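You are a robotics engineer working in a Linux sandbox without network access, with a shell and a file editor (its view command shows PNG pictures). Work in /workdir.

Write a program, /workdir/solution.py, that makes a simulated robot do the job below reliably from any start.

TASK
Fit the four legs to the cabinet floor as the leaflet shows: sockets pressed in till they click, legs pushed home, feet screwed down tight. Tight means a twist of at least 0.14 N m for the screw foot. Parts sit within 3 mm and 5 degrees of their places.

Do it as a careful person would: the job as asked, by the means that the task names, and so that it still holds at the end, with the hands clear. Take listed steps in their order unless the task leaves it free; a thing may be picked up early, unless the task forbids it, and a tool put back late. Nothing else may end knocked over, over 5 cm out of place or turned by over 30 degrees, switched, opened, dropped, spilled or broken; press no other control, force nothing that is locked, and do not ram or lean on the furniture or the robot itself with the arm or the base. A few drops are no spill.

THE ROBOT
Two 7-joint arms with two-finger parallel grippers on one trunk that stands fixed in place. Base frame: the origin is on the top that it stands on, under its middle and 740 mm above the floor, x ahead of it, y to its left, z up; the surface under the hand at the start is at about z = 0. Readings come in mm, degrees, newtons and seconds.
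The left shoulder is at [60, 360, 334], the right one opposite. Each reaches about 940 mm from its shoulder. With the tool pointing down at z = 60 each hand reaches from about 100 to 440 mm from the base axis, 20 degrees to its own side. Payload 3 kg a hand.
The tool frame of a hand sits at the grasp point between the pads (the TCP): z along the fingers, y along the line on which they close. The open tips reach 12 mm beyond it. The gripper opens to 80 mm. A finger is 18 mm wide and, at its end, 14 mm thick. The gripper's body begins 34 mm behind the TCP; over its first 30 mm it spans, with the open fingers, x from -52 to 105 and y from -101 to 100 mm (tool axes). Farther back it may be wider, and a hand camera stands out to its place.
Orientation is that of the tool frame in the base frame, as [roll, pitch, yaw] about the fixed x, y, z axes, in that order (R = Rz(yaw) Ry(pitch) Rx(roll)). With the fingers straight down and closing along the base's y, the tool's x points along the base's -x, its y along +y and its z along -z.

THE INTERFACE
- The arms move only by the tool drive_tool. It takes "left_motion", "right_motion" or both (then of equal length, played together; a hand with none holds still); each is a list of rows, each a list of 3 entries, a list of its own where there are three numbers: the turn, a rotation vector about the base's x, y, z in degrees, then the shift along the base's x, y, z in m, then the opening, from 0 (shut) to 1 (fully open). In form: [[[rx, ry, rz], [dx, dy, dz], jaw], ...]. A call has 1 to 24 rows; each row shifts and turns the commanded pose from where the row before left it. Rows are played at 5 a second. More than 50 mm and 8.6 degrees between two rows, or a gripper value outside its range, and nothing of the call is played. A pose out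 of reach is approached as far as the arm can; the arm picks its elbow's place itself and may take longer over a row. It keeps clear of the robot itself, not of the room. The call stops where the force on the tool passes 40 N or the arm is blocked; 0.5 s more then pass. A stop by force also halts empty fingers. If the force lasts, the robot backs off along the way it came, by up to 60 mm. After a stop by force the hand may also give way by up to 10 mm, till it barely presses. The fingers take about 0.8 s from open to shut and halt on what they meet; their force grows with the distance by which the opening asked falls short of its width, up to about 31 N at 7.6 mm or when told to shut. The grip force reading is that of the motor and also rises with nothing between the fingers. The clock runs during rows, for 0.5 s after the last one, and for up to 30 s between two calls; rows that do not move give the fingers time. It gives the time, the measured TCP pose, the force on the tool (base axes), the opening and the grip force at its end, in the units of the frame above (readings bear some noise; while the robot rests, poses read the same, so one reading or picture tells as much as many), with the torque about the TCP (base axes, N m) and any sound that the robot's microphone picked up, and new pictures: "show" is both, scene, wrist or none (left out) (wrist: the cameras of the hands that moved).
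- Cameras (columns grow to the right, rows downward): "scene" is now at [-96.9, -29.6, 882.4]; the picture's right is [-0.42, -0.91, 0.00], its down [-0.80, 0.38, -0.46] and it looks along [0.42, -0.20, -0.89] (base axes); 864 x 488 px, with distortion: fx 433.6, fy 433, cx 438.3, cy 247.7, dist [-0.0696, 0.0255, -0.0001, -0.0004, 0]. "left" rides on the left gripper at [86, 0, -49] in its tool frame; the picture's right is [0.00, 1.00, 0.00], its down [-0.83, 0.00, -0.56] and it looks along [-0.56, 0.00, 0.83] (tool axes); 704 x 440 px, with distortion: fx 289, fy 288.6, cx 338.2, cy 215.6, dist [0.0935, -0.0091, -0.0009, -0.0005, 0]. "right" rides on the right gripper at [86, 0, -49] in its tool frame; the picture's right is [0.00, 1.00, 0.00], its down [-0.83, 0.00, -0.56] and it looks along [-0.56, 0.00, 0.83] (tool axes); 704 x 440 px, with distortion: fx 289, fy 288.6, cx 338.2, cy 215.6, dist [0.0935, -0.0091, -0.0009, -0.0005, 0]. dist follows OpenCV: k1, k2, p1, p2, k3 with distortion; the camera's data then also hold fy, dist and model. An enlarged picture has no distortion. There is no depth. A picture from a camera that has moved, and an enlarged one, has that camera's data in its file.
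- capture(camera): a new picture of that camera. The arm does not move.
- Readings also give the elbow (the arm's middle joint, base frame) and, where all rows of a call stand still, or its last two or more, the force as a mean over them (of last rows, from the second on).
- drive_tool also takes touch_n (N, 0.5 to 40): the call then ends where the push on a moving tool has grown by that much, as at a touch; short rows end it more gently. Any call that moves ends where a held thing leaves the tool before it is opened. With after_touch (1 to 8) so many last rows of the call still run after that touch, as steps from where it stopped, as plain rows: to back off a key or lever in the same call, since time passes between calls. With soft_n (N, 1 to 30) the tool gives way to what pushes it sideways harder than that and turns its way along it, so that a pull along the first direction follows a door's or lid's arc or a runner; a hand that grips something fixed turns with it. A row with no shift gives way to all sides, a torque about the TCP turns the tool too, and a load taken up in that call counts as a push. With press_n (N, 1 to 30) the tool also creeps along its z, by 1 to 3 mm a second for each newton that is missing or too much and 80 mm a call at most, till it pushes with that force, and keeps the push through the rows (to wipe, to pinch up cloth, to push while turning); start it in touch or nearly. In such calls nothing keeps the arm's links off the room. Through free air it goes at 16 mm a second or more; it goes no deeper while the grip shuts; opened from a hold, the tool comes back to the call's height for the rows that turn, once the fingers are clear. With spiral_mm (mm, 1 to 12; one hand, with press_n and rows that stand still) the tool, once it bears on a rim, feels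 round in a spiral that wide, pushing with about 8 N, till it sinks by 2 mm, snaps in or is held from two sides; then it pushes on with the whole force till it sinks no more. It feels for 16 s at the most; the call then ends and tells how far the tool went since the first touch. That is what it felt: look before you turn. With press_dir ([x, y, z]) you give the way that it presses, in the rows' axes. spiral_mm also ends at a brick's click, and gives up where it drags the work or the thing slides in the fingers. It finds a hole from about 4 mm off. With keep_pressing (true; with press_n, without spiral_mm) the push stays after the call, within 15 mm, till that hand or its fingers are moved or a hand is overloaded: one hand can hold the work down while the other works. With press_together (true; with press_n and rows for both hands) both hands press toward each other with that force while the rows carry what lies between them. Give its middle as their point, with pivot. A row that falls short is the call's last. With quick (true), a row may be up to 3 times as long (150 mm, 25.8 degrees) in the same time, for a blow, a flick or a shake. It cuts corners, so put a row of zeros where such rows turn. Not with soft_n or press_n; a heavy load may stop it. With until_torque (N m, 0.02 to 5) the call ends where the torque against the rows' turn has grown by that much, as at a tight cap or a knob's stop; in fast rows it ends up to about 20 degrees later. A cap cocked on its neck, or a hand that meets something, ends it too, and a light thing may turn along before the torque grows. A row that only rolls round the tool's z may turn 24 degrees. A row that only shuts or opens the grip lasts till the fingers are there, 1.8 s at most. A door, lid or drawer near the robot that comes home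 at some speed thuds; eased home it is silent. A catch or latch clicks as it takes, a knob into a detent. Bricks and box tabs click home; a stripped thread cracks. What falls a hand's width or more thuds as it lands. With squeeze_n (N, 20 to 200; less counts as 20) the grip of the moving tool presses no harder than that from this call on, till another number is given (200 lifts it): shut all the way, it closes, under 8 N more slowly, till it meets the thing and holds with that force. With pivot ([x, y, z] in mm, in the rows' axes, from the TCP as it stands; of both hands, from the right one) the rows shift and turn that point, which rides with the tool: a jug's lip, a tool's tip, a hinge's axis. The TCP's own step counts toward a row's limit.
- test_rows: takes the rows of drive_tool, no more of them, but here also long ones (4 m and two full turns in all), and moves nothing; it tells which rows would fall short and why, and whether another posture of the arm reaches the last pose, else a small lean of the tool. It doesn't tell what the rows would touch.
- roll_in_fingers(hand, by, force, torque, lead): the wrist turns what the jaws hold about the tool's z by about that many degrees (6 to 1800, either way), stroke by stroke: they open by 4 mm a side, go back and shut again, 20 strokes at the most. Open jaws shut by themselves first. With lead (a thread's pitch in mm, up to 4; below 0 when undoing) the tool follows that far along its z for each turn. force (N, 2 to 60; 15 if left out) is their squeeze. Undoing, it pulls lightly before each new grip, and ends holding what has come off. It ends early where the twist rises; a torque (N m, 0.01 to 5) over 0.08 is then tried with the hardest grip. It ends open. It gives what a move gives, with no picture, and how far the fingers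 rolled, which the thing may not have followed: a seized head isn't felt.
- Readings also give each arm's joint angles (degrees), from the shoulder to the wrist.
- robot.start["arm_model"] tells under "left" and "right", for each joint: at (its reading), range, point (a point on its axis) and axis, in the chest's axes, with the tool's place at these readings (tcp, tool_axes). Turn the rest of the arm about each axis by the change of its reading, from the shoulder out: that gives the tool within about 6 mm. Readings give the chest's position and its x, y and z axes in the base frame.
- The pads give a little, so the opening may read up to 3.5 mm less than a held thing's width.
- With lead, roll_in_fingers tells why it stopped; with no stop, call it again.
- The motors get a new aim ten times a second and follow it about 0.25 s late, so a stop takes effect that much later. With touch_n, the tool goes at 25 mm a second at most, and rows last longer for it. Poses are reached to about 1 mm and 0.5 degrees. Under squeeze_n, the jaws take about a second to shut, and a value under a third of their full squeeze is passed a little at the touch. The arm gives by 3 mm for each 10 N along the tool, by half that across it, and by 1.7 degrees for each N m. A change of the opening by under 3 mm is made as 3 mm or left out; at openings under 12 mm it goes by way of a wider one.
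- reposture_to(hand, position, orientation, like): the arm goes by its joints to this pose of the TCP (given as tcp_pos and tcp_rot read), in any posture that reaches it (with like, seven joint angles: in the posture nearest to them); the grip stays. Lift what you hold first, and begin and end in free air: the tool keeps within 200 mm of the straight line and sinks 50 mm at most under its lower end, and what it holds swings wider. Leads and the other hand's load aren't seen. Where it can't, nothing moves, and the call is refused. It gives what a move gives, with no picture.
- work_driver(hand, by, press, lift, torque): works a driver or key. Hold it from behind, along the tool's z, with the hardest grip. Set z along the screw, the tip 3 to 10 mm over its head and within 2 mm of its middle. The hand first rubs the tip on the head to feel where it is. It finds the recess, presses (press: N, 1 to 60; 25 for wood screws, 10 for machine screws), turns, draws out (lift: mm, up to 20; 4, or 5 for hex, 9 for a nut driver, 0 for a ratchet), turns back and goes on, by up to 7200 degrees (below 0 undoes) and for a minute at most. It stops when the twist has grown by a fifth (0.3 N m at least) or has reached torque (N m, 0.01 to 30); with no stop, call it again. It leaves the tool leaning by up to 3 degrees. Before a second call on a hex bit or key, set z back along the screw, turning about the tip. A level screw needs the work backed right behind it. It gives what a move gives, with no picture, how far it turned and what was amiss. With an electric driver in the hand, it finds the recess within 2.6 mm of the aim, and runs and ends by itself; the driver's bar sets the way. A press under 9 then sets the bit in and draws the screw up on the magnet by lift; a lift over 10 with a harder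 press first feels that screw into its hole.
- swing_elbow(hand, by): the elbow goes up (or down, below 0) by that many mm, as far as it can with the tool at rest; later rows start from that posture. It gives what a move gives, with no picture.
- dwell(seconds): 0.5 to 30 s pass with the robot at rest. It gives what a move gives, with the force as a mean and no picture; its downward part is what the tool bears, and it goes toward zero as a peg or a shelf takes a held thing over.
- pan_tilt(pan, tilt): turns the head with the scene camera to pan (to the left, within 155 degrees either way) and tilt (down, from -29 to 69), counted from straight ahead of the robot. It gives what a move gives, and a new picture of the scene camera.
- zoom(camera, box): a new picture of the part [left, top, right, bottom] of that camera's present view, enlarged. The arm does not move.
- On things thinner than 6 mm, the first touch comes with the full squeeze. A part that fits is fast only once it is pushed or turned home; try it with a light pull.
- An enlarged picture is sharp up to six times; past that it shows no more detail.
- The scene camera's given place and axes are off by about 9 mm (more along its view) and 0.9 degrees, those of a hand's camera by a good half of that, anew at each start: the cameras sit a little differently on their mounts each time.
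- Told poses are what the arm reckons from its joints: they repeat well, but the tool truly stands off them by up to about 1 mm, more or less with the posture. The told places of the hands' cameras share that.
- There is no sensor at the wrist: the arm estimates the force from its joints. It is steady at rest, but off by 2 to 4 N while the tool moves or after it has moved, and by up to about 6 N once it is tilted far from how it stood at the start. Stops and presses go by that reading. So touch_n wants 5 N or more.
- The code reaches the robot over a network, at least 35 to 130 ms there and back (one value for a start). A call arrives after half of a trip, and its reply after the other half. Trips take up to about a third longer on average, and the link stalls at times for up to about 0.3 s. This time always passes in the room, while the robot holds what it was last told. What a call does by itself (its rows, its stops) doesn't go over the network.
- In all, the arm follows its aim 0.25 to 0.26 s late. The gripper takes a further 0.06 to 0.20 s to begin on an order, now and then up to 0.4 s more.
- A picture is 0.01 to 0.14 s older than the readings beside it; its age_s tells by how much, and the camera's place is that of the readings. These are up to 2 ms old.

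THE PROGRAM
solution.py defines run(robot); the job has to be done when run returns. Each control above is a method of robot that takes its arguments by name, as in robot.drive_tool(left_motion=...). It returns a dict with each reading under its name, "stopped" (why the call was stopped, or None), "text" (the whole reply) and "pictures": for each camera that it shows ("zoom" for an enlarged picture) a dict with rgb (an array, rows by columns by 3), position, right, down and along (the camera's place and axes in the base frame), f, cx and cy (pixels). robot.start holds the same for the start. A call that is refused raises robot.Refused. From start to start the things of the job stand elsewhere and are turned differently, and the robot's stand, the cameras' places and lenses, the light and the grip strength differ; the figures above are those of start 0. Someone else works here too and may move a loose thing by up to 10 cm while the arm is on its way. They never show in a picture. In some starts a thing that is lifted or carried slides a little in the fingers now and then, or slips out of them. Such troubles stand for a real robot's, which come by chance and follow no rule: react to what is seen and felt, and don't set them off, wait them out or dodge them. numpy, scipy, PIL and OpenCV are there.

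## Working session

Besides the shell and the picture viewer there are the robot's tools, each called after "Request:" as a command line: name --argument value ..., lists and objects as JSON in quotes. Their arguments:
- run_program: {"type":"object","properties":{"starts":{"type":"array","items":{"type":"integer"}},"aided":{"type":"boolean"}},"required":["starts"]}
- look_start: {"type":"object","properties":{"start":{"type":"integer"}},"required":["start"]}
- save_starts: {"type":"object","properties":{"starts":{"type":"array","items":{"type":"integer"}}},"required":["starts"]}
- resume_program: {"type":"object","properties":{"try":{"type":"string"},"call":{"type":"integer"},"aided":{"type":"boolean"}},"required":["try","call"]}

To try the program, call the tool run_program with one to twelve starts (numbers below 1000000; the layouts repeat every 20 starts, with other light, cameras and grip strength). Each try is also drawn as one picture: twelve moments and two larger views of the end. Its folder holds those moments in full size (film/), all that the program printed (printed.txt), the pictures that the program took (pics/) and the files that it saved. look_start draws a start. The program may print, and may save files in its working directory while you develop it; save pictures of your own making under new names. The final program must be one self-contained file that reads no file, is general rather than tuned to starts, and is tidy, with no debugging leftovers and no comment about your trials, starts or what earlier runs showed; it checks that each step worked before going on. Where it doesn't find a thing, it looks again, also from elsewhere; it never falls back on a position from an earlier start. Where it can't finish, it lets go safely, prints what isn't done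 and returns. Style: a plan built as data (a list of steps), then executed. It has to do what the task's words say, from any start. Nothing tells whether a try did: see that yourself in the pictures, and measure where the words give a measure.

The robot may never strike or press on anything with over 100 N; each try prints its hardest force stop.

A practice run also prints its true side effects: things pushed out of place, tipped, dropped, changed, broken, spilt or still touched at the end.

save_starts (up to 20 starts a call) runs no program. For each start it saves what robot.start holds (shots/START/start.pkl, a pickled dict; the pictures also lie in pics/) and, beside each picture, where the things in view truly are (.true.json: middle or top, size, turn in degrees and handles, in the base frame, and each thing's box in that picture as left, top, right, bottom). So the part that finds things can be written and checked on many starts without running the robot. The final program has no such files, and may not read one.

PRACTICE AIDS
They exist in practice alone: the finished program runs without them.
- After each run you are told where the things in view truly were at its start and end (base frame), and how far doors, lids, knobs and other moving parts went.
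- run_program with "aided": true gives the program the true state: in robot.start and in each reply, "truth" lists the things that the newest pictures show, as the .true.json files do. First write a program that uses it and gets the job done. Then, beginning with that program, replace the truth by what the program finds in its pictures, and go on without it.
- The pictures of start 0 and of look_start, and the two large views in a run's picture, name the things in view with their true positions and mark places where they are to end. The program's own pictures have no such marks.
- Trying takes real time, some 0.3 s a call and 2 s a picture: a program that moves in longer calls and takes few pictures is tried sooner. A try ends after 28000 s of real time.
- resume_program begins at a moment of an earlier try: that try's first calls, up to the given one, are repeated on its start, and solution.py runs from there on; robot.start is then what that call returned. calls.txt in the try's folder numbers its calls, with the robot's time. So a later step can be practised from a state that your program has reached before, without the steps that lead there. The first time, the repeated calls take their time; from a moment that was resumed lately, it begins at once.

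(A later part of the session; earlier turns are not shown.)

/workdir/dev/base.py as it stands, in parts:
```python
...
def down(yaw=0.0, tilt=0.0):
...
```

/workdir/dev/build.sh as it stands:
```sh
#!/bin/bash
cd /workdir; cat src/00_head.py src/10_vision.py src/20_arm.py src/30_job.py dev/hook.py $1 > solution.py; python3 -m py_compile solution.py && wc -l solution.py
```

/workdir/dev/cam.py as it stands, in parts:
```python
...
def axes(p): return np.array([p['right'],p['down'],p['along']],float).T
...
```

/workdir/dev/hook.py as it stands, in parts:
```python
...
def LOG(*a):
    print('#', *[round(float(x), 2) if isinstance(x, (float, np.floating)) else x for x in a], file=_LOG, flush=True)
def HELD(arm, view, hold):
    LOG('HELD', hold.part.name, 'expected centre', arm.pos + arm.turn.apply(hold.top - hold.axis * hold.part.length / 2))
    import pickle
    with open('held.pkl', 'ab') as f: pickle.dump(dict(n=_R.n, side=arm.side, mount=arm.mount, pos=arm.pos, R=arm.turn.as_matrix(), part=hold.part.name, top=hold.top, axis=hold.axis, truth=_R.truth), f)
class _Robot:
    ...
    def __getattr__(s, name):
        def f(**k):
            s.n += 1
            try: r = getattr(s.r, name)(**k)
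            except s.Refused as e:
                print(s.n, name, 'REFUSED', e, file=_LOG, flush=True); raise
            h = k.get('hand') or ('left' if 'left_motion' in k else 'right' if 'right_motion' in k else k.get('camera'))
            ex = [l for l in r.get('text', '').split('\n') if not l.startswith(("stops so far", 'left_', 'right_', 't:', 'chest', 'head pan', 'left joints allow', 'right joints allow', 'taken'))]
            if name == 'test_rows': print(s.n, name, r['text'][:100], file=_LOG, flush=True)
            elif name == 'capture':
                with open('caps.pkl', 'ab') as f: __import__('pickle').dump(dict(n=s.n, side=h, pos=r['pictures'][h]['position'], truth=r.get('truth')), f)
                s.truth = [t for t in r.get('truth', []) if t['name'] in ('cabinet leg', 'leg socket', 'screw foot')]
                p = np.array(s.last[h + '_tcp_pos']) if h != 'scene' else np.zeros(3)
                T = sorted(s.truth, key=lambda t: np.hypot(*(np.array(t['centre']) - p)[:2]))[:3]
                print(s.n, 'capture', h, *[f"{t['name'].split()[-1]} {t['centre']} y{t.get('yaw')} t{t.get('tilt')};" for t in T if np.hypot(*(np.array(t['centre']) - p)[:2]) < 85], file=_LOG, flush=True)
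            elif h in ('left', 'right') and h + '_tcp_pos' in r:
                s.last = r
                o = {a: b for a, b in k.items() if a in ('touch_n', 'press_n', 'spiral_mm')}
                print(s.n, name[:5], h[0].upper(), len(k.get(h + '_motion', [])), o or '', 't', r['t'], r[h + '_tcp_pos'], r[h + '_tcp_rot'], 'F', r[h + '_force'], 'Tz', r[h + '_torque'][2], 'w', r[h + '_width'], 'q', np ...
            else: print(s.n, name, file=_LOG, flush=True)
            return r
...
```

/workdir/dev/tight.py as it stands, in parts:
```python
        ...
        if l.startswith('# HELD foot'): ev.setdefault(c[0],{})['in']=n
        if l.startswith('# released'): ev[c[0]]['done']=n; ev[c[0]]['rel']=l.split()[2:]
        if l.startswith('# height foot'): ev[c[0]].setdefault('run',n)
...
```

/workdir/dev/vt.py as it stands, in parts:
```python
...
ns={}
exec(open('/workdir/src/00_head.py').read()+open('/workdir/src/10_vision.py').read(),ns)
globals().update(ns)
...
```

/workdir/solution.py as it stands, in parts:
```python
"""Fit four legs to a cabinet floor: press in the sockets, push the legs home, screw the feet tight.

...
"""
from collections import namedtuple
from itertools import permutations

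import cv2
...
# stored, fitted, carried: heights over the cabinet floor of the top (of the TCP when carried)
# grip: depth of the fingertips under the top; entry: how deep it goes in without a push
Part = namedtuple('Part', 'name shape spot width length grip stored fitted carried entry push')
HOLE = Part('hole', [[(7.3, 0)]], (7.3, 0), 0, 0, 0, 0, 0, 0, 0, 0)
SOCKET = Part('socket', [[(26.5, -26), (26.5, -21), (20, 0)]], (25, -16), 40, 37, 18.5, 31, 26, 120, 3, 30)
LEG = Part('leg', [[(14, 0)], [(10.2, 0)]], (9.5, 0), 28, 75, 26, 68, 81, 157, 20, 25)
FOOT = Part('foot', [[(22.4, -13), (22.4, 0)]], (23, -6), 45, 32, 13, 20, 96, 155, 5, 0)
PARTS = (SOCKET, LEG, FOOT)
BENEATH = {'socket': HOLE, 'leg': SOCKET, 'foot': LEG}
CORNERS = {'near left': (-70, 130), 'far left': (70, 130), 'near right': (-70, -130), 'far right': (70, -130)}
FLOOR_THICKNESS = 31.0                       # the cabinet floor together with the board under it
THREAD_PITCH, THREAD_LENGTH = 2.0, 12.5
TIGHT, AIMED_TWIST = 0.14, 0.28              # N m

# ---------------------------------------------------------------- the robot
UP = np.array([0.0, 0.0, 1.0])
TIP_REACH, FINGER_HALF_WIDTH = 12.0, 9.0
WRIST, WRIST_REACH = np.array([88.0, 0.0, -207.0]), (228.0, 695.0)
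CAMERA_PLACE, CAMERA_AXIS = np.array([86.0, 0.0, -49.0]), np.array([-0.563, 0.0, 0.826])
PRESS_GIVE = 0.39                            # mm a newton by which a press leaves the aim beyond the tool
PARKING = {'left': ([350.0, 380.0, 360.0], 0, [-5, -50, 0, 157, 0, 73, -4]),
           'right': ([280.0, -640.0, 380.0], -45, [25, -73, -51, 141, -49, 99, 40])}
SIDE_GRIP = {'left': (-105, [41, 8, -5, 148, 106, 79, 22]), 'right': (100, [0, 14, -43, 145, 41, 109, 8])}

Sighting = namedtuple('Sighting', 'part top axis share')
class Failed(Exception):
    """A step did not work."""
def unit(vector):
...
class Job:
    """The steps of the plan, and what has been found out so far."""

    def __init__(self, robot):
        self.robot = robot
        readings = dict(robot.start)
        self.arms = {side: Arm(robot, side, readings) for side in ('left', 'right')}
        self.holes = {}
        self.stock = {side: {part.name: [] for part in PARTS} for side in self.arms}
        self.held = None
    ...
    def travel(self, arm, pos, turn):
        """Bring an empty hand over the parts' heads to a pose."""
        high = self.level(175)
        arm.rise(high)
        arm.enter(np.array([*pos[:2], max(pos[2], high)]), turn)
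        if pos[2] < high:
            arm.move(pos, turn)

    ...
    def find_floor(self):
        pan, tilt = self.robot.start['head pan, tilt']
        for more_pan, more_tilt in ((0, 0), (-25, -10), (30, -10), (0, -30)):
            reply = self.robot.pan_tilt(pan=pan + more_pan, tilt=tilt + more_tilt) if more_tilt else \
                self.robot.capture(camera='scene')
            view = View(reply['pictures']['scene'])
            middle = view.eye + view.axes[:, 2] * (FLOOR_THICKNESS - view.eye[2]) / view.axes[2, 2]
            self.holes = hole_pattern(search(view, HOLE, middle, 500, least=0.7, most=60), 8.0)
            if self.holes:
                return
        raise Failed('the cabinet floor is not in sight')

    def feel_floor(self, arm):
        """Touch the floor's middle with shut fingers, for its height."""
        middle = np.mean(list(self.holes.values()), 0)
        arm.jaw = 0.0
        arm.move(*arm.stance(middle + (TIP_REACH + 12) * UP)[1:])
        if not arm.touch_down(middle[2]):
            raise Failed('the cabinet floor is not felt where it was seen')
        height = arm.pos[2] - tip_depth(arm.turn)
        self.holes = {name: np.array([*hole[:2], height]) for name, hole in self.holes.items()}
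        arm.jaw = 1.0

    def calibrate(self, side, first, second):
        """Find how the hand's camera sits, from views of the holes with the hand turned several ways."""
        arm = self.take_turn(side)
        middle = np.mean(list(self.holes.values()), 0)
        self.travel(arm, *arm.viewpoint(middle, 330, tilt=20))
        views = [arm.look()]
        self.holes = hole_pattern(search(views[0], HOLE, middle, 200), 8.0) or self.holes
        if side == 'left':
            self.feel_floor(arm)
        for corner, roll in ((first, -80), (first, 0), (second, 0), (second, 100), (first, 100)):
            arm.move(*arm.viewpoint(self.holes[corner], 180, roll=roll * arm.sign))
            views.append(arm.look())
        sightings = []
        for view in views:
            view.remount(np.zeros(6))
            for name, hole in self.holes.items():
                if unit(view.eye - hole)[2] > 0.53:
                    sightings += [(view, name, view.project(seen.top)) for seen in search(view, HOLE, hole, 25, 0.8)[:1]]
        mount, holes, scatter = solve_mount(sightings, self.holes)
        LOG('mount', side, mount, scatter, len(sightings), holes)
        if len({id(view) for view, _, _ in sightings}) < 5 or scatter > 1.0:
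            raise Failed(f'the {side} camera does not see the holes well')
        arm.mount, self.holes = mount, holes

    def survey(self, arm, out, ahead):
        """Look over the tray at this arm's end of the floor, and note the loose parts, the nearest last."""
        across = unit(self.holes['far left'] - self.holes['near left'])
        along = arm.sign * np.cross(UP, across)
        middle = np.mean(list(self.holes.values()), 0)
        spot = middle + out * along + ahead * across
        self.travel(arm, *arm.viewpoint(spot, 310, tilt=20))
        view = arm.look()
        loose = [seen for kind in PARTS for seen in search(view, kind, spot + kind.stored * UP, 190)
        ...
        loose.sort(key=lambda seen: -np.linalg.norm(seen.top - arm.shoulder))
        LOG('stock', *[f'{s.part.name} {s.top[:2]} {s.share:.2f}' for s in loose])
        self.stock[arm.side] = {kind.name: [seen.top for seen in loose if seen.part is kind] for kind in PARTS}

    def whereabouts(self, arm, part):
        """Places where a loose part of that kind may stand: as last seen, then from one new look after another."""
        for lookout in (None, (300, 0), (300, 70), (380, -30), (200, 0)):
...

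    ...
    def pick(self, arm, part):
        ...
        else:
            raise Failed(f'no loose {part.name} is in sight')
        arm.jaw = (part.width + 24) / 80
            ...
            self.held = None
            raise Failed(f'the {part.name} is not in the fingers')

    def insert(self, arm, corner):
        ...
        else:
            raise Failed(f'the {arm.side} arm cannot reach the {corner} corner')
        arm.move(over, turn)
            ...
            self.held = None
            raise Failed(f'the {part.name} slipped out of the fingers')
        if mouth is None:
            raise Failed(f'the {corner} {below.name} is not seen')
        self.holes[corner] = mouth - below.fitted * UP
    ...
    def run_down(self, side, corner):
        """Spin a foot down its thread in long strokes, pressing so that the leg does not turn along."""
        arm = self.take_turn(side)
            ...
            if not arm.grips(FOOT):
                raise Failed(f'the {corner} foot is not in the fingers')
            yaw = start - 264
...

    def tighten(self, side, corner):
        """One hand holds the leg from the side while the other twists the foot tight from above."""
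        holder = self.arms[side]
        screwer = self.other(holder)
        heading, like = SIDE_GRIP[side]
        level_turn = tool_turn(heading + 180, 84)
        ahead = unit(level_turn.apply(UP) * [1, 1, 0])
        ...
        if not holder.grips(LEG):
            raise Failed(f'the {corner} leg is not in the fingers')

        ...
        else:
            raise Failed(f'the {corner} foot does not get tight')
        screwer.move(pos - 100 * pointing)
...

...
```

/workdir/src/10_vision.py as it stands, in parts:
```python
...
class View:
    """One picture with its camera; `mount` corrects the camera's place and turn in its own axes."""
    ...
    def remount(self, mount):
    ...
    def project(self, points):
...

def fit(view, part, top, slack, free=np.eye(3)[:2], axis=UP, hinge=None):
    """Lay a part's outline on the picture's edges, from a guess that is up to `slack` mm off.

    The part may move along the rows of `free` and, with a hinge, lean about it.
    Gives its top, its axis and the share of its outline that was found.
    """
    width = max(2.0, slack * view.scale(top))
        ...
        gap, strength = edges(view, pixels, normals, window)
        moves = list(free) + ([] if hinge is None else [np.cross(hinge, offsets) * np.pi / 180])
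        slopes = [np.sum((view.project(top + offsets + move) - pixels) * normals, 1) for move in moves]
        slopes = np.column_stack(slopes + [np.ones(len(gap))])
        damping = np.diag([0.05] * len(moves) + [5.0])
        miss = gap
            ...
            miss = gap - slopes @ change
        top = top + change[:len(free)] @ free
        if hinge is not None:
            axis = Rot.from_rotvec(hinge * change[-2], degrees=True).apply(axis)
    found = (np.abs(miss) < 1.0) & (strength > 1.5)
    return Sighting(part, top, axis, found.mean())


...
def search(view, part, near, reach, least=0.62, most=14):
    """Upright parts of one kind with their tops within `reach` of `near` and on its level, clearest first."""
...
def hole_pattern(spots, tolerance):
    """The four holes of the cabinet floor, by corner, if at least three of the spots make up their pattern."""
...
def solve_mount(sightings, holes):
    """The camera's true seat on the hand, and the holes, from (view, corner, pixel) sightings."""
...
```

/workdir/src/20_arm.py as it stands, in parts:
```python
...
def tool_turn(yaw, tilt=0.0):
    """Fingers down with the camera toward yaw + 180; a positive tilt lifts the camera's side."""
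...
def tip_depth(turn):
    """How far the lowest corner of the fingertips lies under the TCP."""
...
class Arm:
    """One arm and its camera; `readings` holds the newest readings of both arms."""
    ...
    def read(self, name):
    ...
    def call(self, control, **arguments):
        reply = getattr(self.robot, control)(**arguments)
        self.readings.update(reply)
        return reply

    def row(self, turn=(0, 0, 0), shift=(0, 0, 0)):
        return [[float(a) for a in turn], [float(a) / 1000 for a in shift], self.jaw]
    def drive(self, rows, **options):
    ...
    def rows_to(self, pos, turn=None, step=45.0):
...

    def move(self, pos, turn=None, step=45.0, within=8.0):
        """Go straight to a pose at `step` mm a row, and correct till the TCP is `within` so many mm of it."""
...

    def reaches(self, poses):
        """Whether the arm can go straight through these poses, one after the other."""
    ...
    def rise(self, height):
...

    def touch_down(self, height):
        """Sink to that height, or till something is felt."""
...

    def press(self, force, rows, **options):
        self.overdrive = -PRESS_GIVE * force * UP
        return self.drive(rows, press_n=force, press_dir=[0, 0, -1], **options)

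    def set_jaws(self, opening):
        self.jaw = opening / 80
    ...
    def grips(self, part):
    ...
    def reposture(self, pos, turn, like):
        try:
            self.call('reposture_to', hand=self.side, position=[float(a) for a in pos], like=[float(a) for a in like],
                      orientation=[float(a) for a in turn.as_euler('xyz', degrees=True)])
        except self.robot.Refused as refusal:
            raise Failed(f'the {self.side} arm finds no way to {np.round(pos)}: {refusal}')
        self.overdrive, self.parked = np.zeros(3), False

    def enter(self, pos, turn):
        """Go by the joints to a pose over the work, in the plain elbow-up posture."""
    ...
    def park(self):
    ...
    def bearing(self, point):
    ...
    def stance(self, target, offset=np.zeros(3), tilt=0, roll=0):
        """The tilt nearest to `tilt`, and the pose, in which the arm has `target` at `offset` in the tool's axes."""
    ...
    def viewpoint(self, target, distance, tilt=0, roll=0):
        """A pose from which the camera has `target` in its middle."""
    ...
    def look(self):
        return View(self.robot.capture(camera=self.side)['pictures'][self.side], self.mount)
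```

```bash
cd /workdir; cp -r src /tmp/src_018; python3 - <<'E'
import re
def sub(f,a,b):
    s=open(f).read(); assert s.count(a)==1,(f,a,s.count(a)); open(f,'w').write(s.replace(a,b))
h='src/00_head.py'
sub(h,"from collections import namedtuple\n","from collections import namedtuple\nfrom contextlib import suppress\n")
sub(h,"40, 37, 18.5, 31, 26, 120, 3, 30)","40, 37, 18.5, 31, 26, 120, 2.5, 30)")
sub(h,"TIGHT, AIMED_TWIST = 0.14, 0.28              # N m","SNAP_DEPTH = 9.5                             # a socket that went in this far has passed its catch\nFIRM_TWIST, AIMED_TWIST = 0.25, 0.42         # N m: the 0.14 asked for, plus what the arms may misjudge")
sub(h,"SIDE_GRIP = {'left': (-105, [41, 8, -5, 148, 106, 79, 22]), 'right': (100, [0, 14, -43, 145, 41, 109, 8])}\n",
"""# To tighten, the corner's own arm holds the leg with its fingers level on this heading ...
HEADINGS = {'near left': -105, 'far left': -95, 'near right': 100, 'far right': 90}
# ... in this posture; the other hand is turned by this much against it, in a posture that keeps the arms apart.
TIGHTENING = {'left': ([41, 8, -5, 148, 106, 79, 22], 225, [33, -25, 5, 160, 30, 45, -110]),
              'right': ([0, 14, -43, 145, 41, 109, 8], 160, [38, 42, 38, 92, -23, 35, -20])}
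""")
a='src/20_arm.py'
sub(a,"""        reply = getattr(self.robot, control)(**arguments)
""","""        try:
            reply = getattr(self.robot, control)(**arguments)
        except self.robot.Refused as refusal:
            raise Failed(f'the {self.side} arm refuses a move: {refusal}')
""")
sub(a,"""        try:
            self.call('reposture_to', hand=self.side, position=[float(a) for a in pos], like=[float(a) for a in like],
                      orientation=[float(a) for a in turn.as_euler('xyz', degrees=True)])
        except self.robot.Refused as refusal:
            raise Failed(f'the {self.side} arm finds no way to {np.round(pos)}: {refusal}')
        self.overdrive, self.parked = np.zeros(3), False
""","""        reply = self.call('reposture_to', hand=self.side, position=[float(a) for a in pos], like=like,
                          orientation=[float(a) for a in turn.as_euler('xyz', degrees=True)])
        self.overdrive, self.parked = np.zeros(3), False
        if reply['stopped']:
            raise Failed(f"the {self.side} arm was stopped: {reply['stopped']}")
""")
sub(a,"like=like,","like=[float(a) for a in like],")
sub(a,"""    def press(self, force, rows, **options):
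        self.overdrive = -PRESS_GIVE * force * UP
        return self.drive(rows, press_n=force, press_dir=[0, 0, -1], **options)
""","""    def press(self, force, rows, **options):
        \"\"\"Push straight down through the rows; tells whether something was heard to snap in.\"\"\"
        self.overdrive = -PRESS_GIVE * force * UP
        return 'snap' in self.drive(rows, press_n=force, press_dir=[0, 0, -1], **options)['text'].partition('heard:')[2]
""")
v='src/10_vision.py'
sub(v,"axis=UP, hinge=None):","axis=UP):")
sub(v,"""    The part may move along the rows of `free` and, with a hinge, lean about it.
    Gives its top, its axis and the share of its outline that was found.
""","""    The part may move along the rows of `free`. The sighting tells the share of its outline that was found.
""")
sub(v,"""        moves = list(free) + ([] if hinge is None else [np.cross(hinge, offsets) * np.pi / 180])
""","")
sub(v,"for move in moves]","for move in free]")
sub(v,"[0.05] * len(moves)","[0.05] * len(free)")
sub(v,"""        top = top + change[:len(free)] @ free
        if hinge is not None:
            axis = Rot.from_rotvec(hinge * change[-2], degrees=True).apply(axis)
""","""        top = top + change[:-1] @ free
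""")
E
cat > src/30_job.py <<'E'
# ---------------------------------------------------------------- the work

Hold = namedtuple('Hold', 'arm part top axis tilt origin')   # top and axis are in the tool's axes


class Job:
    """The steps of the plan, and what has been found out so far."""

    def __init__(self, robot):
        self.robot = robot
        readings = dict(robot.start)
        self.arms = {side: Arm(robot, side, readings) for side in ('left', 'right')}
        self.holes = {}
        self.uppermost = dict.fromkeys(CORNERS, HOLE)
        self.stock = {side: {part.name: [] for part in PARTS} for side in self.arms}
        self.held = None

    def other(self, arm):
        return self.arms['right' if arm.side == 'left' else 'left']

    @property
    def middle(self):
        return np.mean(list(self.holes.values()), 0)

    def level(self, height):
        return (self.middle[2] if self.holes else FLOOR_THICKNESS) + height

    def top_at(self, corner, part):
        return self.holes[corner] + part.fitted * UP

    def clear(self, arm):
        if not arm.parked:
            arm.rise(self.level(175))
            arm.park()

    def take_turn(self, side):
        arm = self.arms[side]
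        self.clear(self.other(arm))
        return arm

    def travel(self, arm, pos, turn):
        """Bring an empty hand over the parts' heads to a pose."""
        high = self.level(175)
        arm.rise(high)
        arm.enter(np.array([*pos[:2], max(pos[2], high)]), turn)
        if pos[2] < high:
            arm.move(pos, turn)

    # ------------------------------------------------------------ finding things

    def clear_view(self):
        for arm in self.arms.values():
            arm.rise(PARKING[arm.side][0][2])
            arm.park()

    def find_floor(self):
        pan, tilt = self.robot.start['head pan, tilt']
        for more_pan, more_tilt in ((0, 0), (-25, -10), (30, -10), (0, -30)):
            reply = self.robot.pan_tilt(pan=pan + more_pan, tilt=tilt + more_tilt)
            view = View(reply['pictures']['scene'])
            middle = view.eye + view.axes[:, 2] * (FLOOR_THICKNESS - view.eye[2]) / view.axes[2, 2]
            self.holes = hole_pattern(search(view, HOLE, middle, 500, least=0.7, most=60), 8.0)
            if self.holes:
                return
        raise Failed('the cabinet floor is not in sight')

    def overlook(self, arm):
        self.travel(arm, *arm.viewpoint(self.middle, 330, tilt=20))
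        view = arm.look()
        self.holes = hole_pattern(search(view, HOLE, self.middle, 200), 8.0) or self.holes
        return view

    def feel_floor(self, side):
        """Touch the floor's middle with shut fingers, for its height."""
        arm = self.take_turn(side)
        self.overlook(arm)
        arm.jaw = 0.0
        arm.move(*arm.stance(self.middle + (TIP_REACH + 12) * UP)[1:])
        if not arm.touch_down(self.middle[2]):
            raise Failed('the cabinet floor is not felt where it was seen')
        height = arm.pos[2] - tip_depth(arm.turn)
        self.holes = {name: np.array([*hole[:2], height]) for name, hole in self.holes.items()}
        arm.jaw = 1.0

    def calibrate(self, side):
        """Find how the hand's camera sits, from views of the holes with the hand turned several ways."""
        arm = self.take_turn(side)
        views = [self.overlook(arm)]
        first, second = FITTED_BY[side]
        for corner, roll in ((first, -80), (first, 0), (second, 0), (second, 100), (first, 100)):
            arm.move(*arm.viewpoint(self.holes[corner], 180, roll=roll * arm.sign))
            views.append(arm.look())
        sightings = []
        for view in views:
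            view.remount(np.zeros(6))
            for name, hole in self.holes.items():
                if unit(view.eye - hole)[2] > 0.53:
                    sightings += [(view, name, view.project(seen.top)) for seen in search(view, HOLE, hole, 25, 0.8)[:1]]
        mount, holes, scatter = solve_mount(sightings, self.holes)
        LOG('mount', side, mount, scatter, len(sightings), holes)
        if len({id(view) for view, _, _ in sightings}) < 5 or scatter > 1.0:
            raise Failed(f'the {side} camera does not see the holes well')
        arm.mount, self.holes = mount, holes

    def survey(self, arm, out, ahead):
        """Look over the tray at this arm's end of the floor, and note the loose parts, the nearest last."""
        across = unit(self.holes['far left'] - self.holes['near left'])
        along = arm.sign * np.cross(UP, across)
        spot = self.middle + out * along + ahead * across
        self.travel(arm, *arm.viewpoint(spot, 310, tilt=20))
        view = arm.look()
        loose = [seen for kind in PARTS for seen in search(view, kind, spot + kind.stored * UP, 190)
                 if (seen.top - self.middle) @ along > 200]
        loose = [seen for seen in loose if all(seen.share > rival.share - 0.12 for rival in loose
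                                               if np.linalg.norm((seen.top - rival.top)[:2]) < 35)]
        loose.sort(key=lambda seen: -np.linalg.norm(seen.top - arm.shoulder))
        LOG('stock', *[f'{s.part.name} {s.top[:2]} {s.share:.2f}' for s in loose])
        self.stock[arm.side] = {kind.name: [seen.top for seen in loose if seen.part is kind] for kind in PARTS}

    def whereabouts(self, arm, part):
        """Places where a loose part of that kind may stand: as last seen, then from one new look after another."""
        for lookout in (None, (300, 0), (300, 70), (380, -30), (200, 0)):
            if lookout:
                self.survey(arm, *lookout)
            while self.stock[arm.side][part.name]:
                yield self.stock[arm.side][part.name].pop()

    def sight(self, arm, part, near, reach=12, least=0.62):
        """The top of an upright part that should be at about that place, or None."""
        view = arm.look()
        seen = fit(view, part, near, 3.0)
        LOG('sight', part.name, near, seen.top, seen.share)
        sightings = [seen] if seen.share > 0.8 else search(view, part, near, reach, least)
        return sightings[0].top if sightings else None

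    def height_over_seat(self, arm, part, corner):
        """Look at a fitted part: how far its top is over where it has to end."""
        top = self.top_at(corner, part)
        arm.rise(top[2] + 45)
        for distance, roll in ((170, 0), (200, 45 * arm.sign)):
            arm.move(*arm.viewpoint(top, distance, roll=roll))
            view = arm.look()
            seen = max((fit(view, part, top + rise * UP, 3.0, free=np.eye(3)) for rise in (0, 6, 12)),
                       key=lambda s: s.share)
            LOG('height', part.name, corner, seen.top - top, seen.share)
            if seen.share > 0.65 and np.linalg.norm((seen.top - top)[:2]) < 6:
                return seen.top[2] - top[2]
        self.uppermost[corner] = BENEATH[part.name]
        raise Failed(f'the {corner} {part.name} is not in its place')

    # ------------------------------------------------------------ fitting the parts

    def pick(self, arm, part):
        for near in self.whereabouts(arm, part):
            tilt, _, turn = arm.stance(near + (TIP_REACH - part.grip) * UP)
            self.travel(arm, near - turn.apply(CAMERA_PLACE + 160 * CAMERA_AXIS), turn)
            top = self.sight(arm, part, near, reach=20)
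            if top is not None:
                break
        else:
            raise Failed(f'no loose {part.name} is in sight')
        arm.jaw = (part.width + 24) / 80
        pos = top + (tip_depth(turn) - part.grip) * UP
        if tilt:
            arm.move(pos + 30 * UP, turn)
        arm.move(pos, turn, step=22.0, within=1.5)
        arm.set_jaws(0)
        if not arm.grips(part):
            raise Failed(f'the {part.name} is not in the fingers')
        back = arm.turn.inv()
        self.held = Hold(arm, part, back.apply(top - arm.pos) * [1, 0, 1], unit(back.apply(UP) * [1, 0, 1]), tilt,
                         (arm.pos, turn))
        arm.rise(self.level(part.carried))

    def carry(self, arm, corner):
        """Bring the held part over a corner; gives the pose in which its tip would meet the mouth there."""
        part, tilt = self.held.part, self.held.tilt
        below = BENEATH[part.name]
        seat = self.top_at(corner, below)
        for roll in (-60, -90, 0, 60) if tilt > 15 else (0, -60, -90, 60):
            turn = tool_turn(arm.bearing(seat) + roll * arm.sign, tilt)
            pointing = turn.apply(UP)
            over = seat + pointing * (part.carried - below.fitted) / pointing[2]
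            if arm.reaches([(over, turn), (self.top_at(corner, part) - 15 * UP, turn)]):
                break
        else:
            raise Failed(f'the {arm.side} arm cannot reach the {corner} corner')
        arm.move(over, turn)
        mouth = self.sight(arm, below, seat)
        HELD(arm, self.held)
        if not arm.grips(part):
            raise Failed(f'the {part.name} slipped out of the fingers')
        if mouth is None:
            raise Failed(f'the {corner} {below.name} is not seen')
        self.holes[corner] = mouth - below.fitted * UP
        return mouth - turn.apply(self.held.top - part.length * self.held.axis), turn

    def insert(self, arm, corner):
        part = self.held.part
        meeting, turn = self.carry(arm, corner)

        def lower(start):
            arm.move(start, turn, step=30.0, within=0.7)
            arm.touch_down(meeting[2] - part.entry - 8)
            LOG('touch', part.name, corner, 'depth', meeting[2] - arm.pos[2], 'off', arm.pos - meeting)
            return meeting[2] - arm.pos[2]

        clicked = False
        if lower(meeting + 12 * UP) < part.entry - 1.5:
            # It missed the mouth, or has slid in the fingers: the rim beside the mouth tells where its tip is.
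            free = arm.pos + (part.entry + 6) * UP
            arm.move(free, turn)
            meeting = meeting - lower(free + turn.apply([0, 7, 0])) * UP
            arm.move(arm.pos + 6 * UP, turn)
            if lower(meeting + 6 * UP) < part.entry - 1.5:
                clicked = arm.press(max(part.push, 10), [arm.row()] * 3, spiral_mm=6)
                LOG('spiral', meeting[2] - arm.pos[2], arm.pos - meeting)
        if not -2.0 < meeting[2] - arm.pos[2] - part.entry < 12.0:
            raise Failed(f'the {part.name} does not go into the {corner} {BENEATH[part.name].name}')
        if part.push:
            clicked |= arm.press(part.push, [arm.row()] * 8)
        LOG('pressed', meeting[2] - arm.pos[2], arm.pos - meeting, clicked)
        if part is SOCKET and not clicked and meeting[2] - arm.pos[2] < SNAP_DEPTH:
            raise Failed(f'the {corner} socket does not click in')
        arm.set_jaws(part.width + 14)
        self.held, self.uppermost[corner] = None, part

    def push_home(self, arm, part, corner, excess):
        """Take a part that stands too high again, and press it down."""
        _, pos, turn = arm.stance(self.top_at(corner, part) + (excess + TIP_REACH - part.grip) * UP, roll=60 * arm.sign)
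        arm.jaw = (part.width + 20) / 80
        arm.move(pos + 45 * UP, turn)
        arm.move(pos, turn, step=15.0, within=1.5)
        arm.set_jaws(0)
        arm.press(30, [arm.row()] * 10)
        arm.set_jaws(part.width + 14)

    def fit_part(self, side, part, corner):
        arm = self.take_turn(side)
        if self.uppermost[corner] is not part:
            if not self.held:
                self.pick(arm, part)
            self.insert(arm, corner)
        excess = self.height_over_seat(arm, part, corner)
        if part is not FOOT and excess > 3.0:
            self.push_home(arm, part, corner, excess)
            if self.height_over_seat(arm, part, corner) > 3.5:
                raise Failed(f'the {corner} {part.name} does not go home')

    # ------------------------------------------------------------ screwing

    def run_down(self, side, corner):
        """Spin a foot down its thread in long strokes, pressing so that the leg does not turn along."""
        arm = self.take_turn(side)
        seated = self.top_at(corner, FOOT) + (TIP_REACH - FOOT.grip) * UP
        thread = np.clip(self.height_over_seat(arm, FOOT, corner) + 3, 0, THREAD_LENGTH)
        yaw = arm.bearing(seated)
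        start = yaw + STROKE / 2 - 48 * arm.sign
        arm.jaw = (FOOT.width + 14) / 80
        arm.move(seated + (thread + 25) * UP, tool_turn(yaw))
        for _ in range(int(np.ceil(thread / THREAD_PITCH * 360 / STROKE + 0.3))):
            arm.jaw = (FOOT.width + 14) / 80
            pos = seated + thread * UP
            arm.drive([arm.row()] + arm.rows_to(pos, step=15.0) + arm.rows_round(start - yaw))
            if np.linalg.norm(arm.pos - pos) > 1.5:
                arm.move(pos)
            arm.jaw = 0.0
            arm.press(15, [arm.row()] * 2 + arm.rows_round(-STROKE))
            if not arm.grips(FOOT):
                raise Failed(f'the {corner} foot is not in the fingers')
            yaw = start - STROKE
            thread = max(0.0, thread - THREAD_PITCH * STROKE / 360)
        arm.set_jaws(FOOT.width + 14)
        arm.drive(arm.rows_to(seated + 35 * UP) + arm.rows_round(arm.bearing(seated) - yaw))
        if self.height_over_seat(arm, FOOT, corner) > 4.5:
            raise Failed(f'the {corner} foot has not gone down its thread')

    def hold_leg(self, arm, corner):
        """Grip a fitted leg from the side, between its socket and its foot."""
        turn = tool_turn(HEADINGS[corner] + 180, 84)
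        ahead = unit(turn.apply(UP) * [1, 1, 0])
        top, waist = self.top_at(corner, FOOT), self.holes[corner] + 57 * UP
        arm.reposture(waist - 65 * ahead + 150 * UP, turn, TIGHTENING[arm.side][0])
        arm.jaw = (LEG.width + 20) / 80
        arm.move(waist - 55 * ahead + 15 * UP, turn, step=30.0)
        seen = self.sight(arm, FOOT, top, least=0.5)
        if seen is not None:
            waist = waist + seen - top
        arm.move(waist - 30 * ahead, turn, step=15.0, within=1.0)
        arm.move(waist - ahead, turn, step=10.0, within=1.5)
        arm.set_jaws(0)
        if not arm.grips(LEG):
            raise Failed(f'the {corner} leg is not in the fingers')

    def twist_foot(self, screwer, holder):
        """Twist the foot in small steps till it resists; gives the twist that went away as the fingers let go."""
        def twist():
            return (screwer.read('torque')[2] - holder.read('torque')[2]) / 2

        screwer.set_jaws(0)
        if not screwer.grips(FOOT):
            raise Failed('the foot is not in the fingers')
        rest = twist()
        for _ in range(24):
            screwer.drive([screwer.row(turn=-1.5 * UP)])
            LOG('twist', twist() - rest)
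            if twist() - rest > AIMED_TWIST:
                break
        loaded = twist()
        screwer.set_jaws(FOOT.width + 16)
        LOG('released', loaded - rest, loaded - twist())
        return loaded - twist()

    def tighten(self, side, corner):
        """One hand holds the leg while the other twists the foot from above, till two twists running are firm."""
        holder = self.take_turn(side)
        screwer = self.other(holder)
        self.clear(holder)
        self.hold_leg(holder, corner)
        _, offset, like = TIGHTENING[side]
        turn, top = tool_turn(HEADINGS[corner] + offset, -20), self.top_at(corner, FOOT)
        pointing = turn.apply(UP)
        screwer.reposture(top - 100 * pointing, turn, like)
        seen = self.sight(screwer, FOOT, top, least=0.5)
        pos = (top if seen is None else seen) + UP
        screwer.jaw = (FOOT.width + 16) / 80
        screwer.move(pos - 30 * pointing, turn)
        twists = [0.0]
        while min(twists[-2:]) < FIRM_TWIST:
            if len(twists) > 10:
                raise Failed(f'the {corner} foot does not get tight')
            screwer.move(pos, turn, step=15.0, within=1.2)
            twists.append(self.twist_foot(screwer, holder))
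        screwer.back_off(90)
        holder.set_jaws(LEG.width + 20)
        holder.back_off(55)

    def inspect(self, side, corner):
        """Look at a finished leg once more: its foot has to stand straight over the hole, at the right height."""
        arm = self.take_turn(side)
        if arm.turn.apply(UP)[2] > -0.8:
            self.clear(arm)
        self.travel(arm, *arm.viewpoint(self.top_at(corner, FOOT), 170))
        if self.height_over_seat(arm, FOOT, corner) > 4.5:
            raise Failed(f'the {corner} leg stands too high')

    def finish(self):
        for arm in self.arms.values():
            self.clear(arm)

    # ------------------------------------------------------------ when a step fails

    def withdraw(self):
        """Let go of all but a carried part, and bring the hands out of the work, the upper one first."""
        if self.held and not self.held.arm.grips(self.held.part):
            self.held = None
        if not self.held:
            self.stock = {side: {part.name: [] for part in PARTS} for side in self.arms}
        for arm in sorted(self.arms.values(), key=lambda arm: -arm.pos[2]):
            with suppress(Failed):
                if not (self.held and self.held.arm is arm) and arm.pos[2] < self.level(150):
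                    arm.set_jaws(np.clip(arm.read('width') + 16, 44, 80))
                    arm.back_off(55)
                arm.rise(self.level(175))

    def put_back(self):
        """Return a carried part to where it was taken."""
        arm, part, (pos, turn) = self.held.arm, self.held.part, self.held.origin
        self.held = None
        arm.move(np.array([*pos[:2], arm.pos[2]]), turn)
        arm.move(pos + 30 * UP, turn, step=30.0, within=1.0)
        arm.touch_down(pos[2] - 5)
        arm.set_jaws(part.width + 20)
        arm.rise(self.level(175))

    def attempt(self, step):
        """Run a step, again if it fails; tells whether it got done."""
        for _ in range(ATTEMPTS):
            try:
                step.action(self, *step.arguments)
                return True
            except Failed as trouble:
                print(f'Trying to {step.title}: {trouble}.')
                LOG('FAILED', trouble)
                self.withdraw()
        if self.held:
            with suppress(Failed):
                self.put_back()
        return False


# ---------------------------------------------------------------- the plan

Step = namedtuple('Step', 'title corner action arguments')   # all depends on a step that has no corner


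def make_plan():
    plan = [Step('clear the view', None, Job.clear_view, ()),
            Step('find the cabinet floor', None, Job.find_floor, ()),
            Step('feel the height of the floor', None, Job.feel_floor, ('left',))]
    plan += [Step(f'calibrate the {side} camera', None, Job.calibrate, (side,)) for side in ('left', 'right')]
    for part, verb, sides in ((SOCKET, 'press in', ('right', 'left')), (LEG, 'push home', ('left', 'right')),
                              (FOOT, 'set on', ('right', 'left'))):
        for side, corner in ((side, corner) for side in sides for corner in FITTED_BY[side]):
            plan.append(Step(f'{verb} the {corner} {part.name}', corner, Job.fit_part, (side, part, corner)))
            if part is FOOT:
                plan.append(Step(f'screw down the {corner} foot', corner, Job.run_down, (side, corner)))
    plan += [Step(f'tighten the {corner} foot', corner, Job.tighten, (corner.split()[1], corner)) for corner in CORNERS]
    plan += [Step(f'check the {corner} leg', corner, Job.inspect, (side, corner))
             for side in ('left', 'right') for corner in FITTED_BY[side]]
    return plan


def run(robot):
    job, given_up = Job(robot), set()
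    for step in make_plan():
        LOG('STEP', step.title)
        if given_up & {None, step.corner} or not job.attempt(step):
            given_up.add(step.corner)
            print(f'Not done: {step.title}.')
    if not job.attempt(Step('bring the hands clear', None, Job.finish, ())):
        print('Not done: bring the hands clear.')
    elif not given_up:
        print('All four legs are fitted and their feet are tight.')
E
python3 - <<'E'
def sub(f,a,b):
    s=open(f).read(); assert s.count(a)==1,(f,a,s.count(a)); open(f,'w').write(s.replace(a,b))
h='/workdir/src/00_head.py'
sub(h,"UP = np.array([0.0, 0.0, 1.0])\n","UP = np.array([0.0, 0.0, 1.0])\nATTEMPTS = 3\nSTROKE = 264.0                               # the wrist's turn in one grip\nFITTED_BY = {'left': ('near left', 'near right'), 'right': ('far left', 'far right')}\n")
a='/workdir/src/20_arm.py'
sub(a,"    def move(self, pos","""    def rows_round(self, angle):
        count = max(1, int(np.ceil(abs(angle) / 24 - 1e-6)))
        return [self.row(turn=UP * angle / count)] * count

    def move(self, pos""")
sub(a,"    def touch_down(self","""    def back_off(self, distance):
        self.move(self.pos - distance * self.turn.apply(UP), step=25.0)

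    def touch_down(self""")
k='/workdir/dev/hook.py'
sub(k,"def HELD(arm, view, hold):","def HELD(arm, hold):")
sub(k,"            elif name == 'capture':","            elif name == 'pan_tilt': print(s.n, name, file=_LOG, flush=True)\n            elif name == 'capture':")
E
dev/build.sh; cat dev/mock.py | head -60
```

```text
834 solution.py
"""kinematic mock: follows rows with own IK, reports reach and room clearance"""
import sys, pickle, numpy as np, json
sys.path.insert(0,'/workdir/dev')
import kin2, search
from scipy.spatial.transform import Rotation as Rot
class Mock:
    class Refused(Exception): pass
    def __init__(s,n):
        s.start=pickle.load(open(f'/workdir/shots/{n}/start.pkl','rb'))
        s.start['truth']=[t for t in (lambda d: d if isinstance(d,list) else d['things'])(json.load(open(f'/workdir/shots/{n}/pics/000_scene.true.json')))]
        s.dx=[t for t in s.start['truth'] if t['name']=='cabinet floor'][0]['centre'][0]-321
        s.q={h:np.array(s.start[h+'_joint angles']) for h in ('left','right')}; s.r=dict(s.start); s.t=0
    def reply(s):
        for h in s.q:
            T,R,P,A=kin2.fk(h,s.q[h]); s.r[h+'_tcp_pos']=list(T[0]); s.r[h+'_tcp_rot']=list(Rot.from_matrix(R[0]).as_euler('xyz',degrees=True)); s.r[h+'_joint angles']=list(s.q[h])
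        s.r['t']=round(s.t,1); return dict(s.r)
    def solve(s,h,p,R,q):
        Q,e=kin2.ik(h,p,R,q[None].astype(float),it=30,mar=1)
        if e[0]>1: print('  !! out of reach',h,np.round(p),round(e[0]))
        s.q[h]=Q[0]
    def drive_tool(s,left_motion=None,right_motion=None,**k):
        for h,rows in (('left',left_motion),('right',right_motion)):
            if rows:
                T,R,_,_=kin2.fk(h,s.q[h]); p,R=T[0],Rot.from_matrix(R[0]); low=1e9
                for rv,d,j in rows:
                    assert np.linalg.norm(d)<=0.05+1e-9
                    p=p+np.array(d)*1000; R=Rot.from_rotvec(rv,degrees=True)*R; s.solve(h,p,R.as_matrix(),s.q[h]); s.t+=0.2; low=min(low,p[2])
        s.t+=0.6
        return s.reply()
    def reposture_to(s,hand,position,orientation,like):
        s.solve(hand,np.array(position),Rot.from_euler('xyz',orientation,degrees=True).as_matrix(),np.array(like)); s.t+=3; return s.reply()
    def capture(s,camera): return {'pictures':{camera:s.start['pictures'][camera]}}
if __name__=='__main__':
    sys.path.insert(0,'/workdir'); import solution
    solution.run(Mock(int(sys.argv[1])))
```

```bash
cd /workdir; cat > dev/sub.py <<'E'
def sub(f,a,b):
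    f='/workdir/'+f; s=open(f).read(); assert s.count(a)==1,(f,a,s.count(a)); open(f,'w').write(s.replace(a,b))
H,V,A,J='src/00_head.py','src/10_vision.py','src/20_arm.py','src/30_job.py'
E
PYTHONPATH=dev python3 - <<'E'
from sub import *
sub(H,"""# grip: depth of the fingertips under the top; entry: how deep it goes in without a push
Part = namedtuple('Part', 'name shape spot width length grip stored fitted carried entry push')
HOLE = Part('hole', [[(7.3, 0)]], (7.3, 0), 0, 0, 0, 0, 0, 0, 0, 0)""","""# grip: depth of the fingertips under the top; entry, home: how deep it goes in without and with its push
Part = namedtuple('Part', 'name shape spot width length grip stored fitted carried entry home push')
HOLE = Part('hole', [[(7.3, 0)]], (7.3, 0), *[0] * 9)""")
sub(H,"120, 2.5, 30)","120, 2.5, 11, 30)")
sub(H,"157, 20, 25)","157, 20, 20, 25)")
sub(H,"155, 5, 0)","155, 5, 5, 0)")
sub(H,"SNAP_DEPTH = 9.5                             # a socket that went in this far has passed its catch\n","")
sub(J,"if not -2.0 < meeting[2] - arm.pos[2] - part.entry < 12.0:","if not (clicked or part.entry - 2 < meeting[2] - arm.pos[2] < part.home + 5):")
sub(J,"if part is SOCKET and not clicked and meeting[2] - arm.pos[2] < SNAP_DEPTH:\n            raise Failed(f'the {corner} socket does not click in')","if not (clicked or meeting[2] - arm.pos[2] > part.home - 2):\n            raise Failed(f'the {corner} {part.name} does not go home')")
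sub(J,"corner) + 3, 0, THREAD_LENGTH)","corner) + 1, 0, THREAD_LENGTH)")
sub(J,"""        arm.jaw = (part.width + 24) / 80
""","""        arm.set_jaws(part.width + 24)
""")
sub(J,"""        holder = self.take_turn(side)
        screwer = self.other(holder)
        self.clear(holder)
""","""        holder = self.arms[side]
        screwer = self.other(holder)
        self.clear_hands()
""")
sub(J,"""        holder.back_off(55)

""","""        holder.back_off(55)
        self.clear_hands()

""")
sub(J,"""        if arm.turn.apply(UP)[2] > -0.8:
            self.clear(arm)
""","")
sub(J,"""    def finish(self):
        for arm in self.arms.values():
            self.clear(arm)

""","")
sub(J,"""    def take_turn(self""","""    def upper_first(self):
        return sorted(self.arms.values(), key=lambda arm: -arm.pos[2])

    def clear_hands(self):
        for arm in self.upper_first():
            self.clear(arm)

    def take_turn(self""")
sub(J,"""        for arm in sorted(self.arms.values(), key=lambda arm: -arm.pos[2]):
            with suppress(Failed):
                if not (self.held and self.held.arm is arm) and arm.pos[2] < self.level(150):
                    arm.set_jaws(np.clip(arm.read('width') + 16, 44, 80))
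                    arm.back_off(55)
                arm.rise(self.level(175))
""","""        for arm in self.upper_first():
            with suppress(Failed):
                if self.held and self.held.arm is arm:
                    arm.rise(self.level(175))
                elif not arm.parked:
                    arm.set_jaws(np.clip(arm.read('width') + 16, 44, 80))
                    if arm.pos[2] < self.level(150):
                        arm.back_off(55)
                    self.clear(arm)
""")
sub(J,"Job.finish, ()","Job.clear_hands, ()")
E
cat > /tmp/x.py <<'E'


# dev: grip too high without knowing it, as after a slide
_pick = Job.pick; _n = [0]
def pick(self, arm, part):
    _n[0] += 1
    d = {2: 6, 3: 4, 6: 9, 7: 14, 9: 7, 10: 4, 11: 6}.get(_n[0], 0); side = {3: 3, 7: 3, 11: 3.5, 10: -2.5}.get(_n[0], 0)
    _pick(self, arm, part)
    LOG('FAKE', d, side)
    self.held = self.held._replace(top=self.held.top + d * self.held.axis + [side, 0, 0])
Job.pick = pick
E
dev/build.sh /tmp/x.py
```

```text
849 solution.py
```

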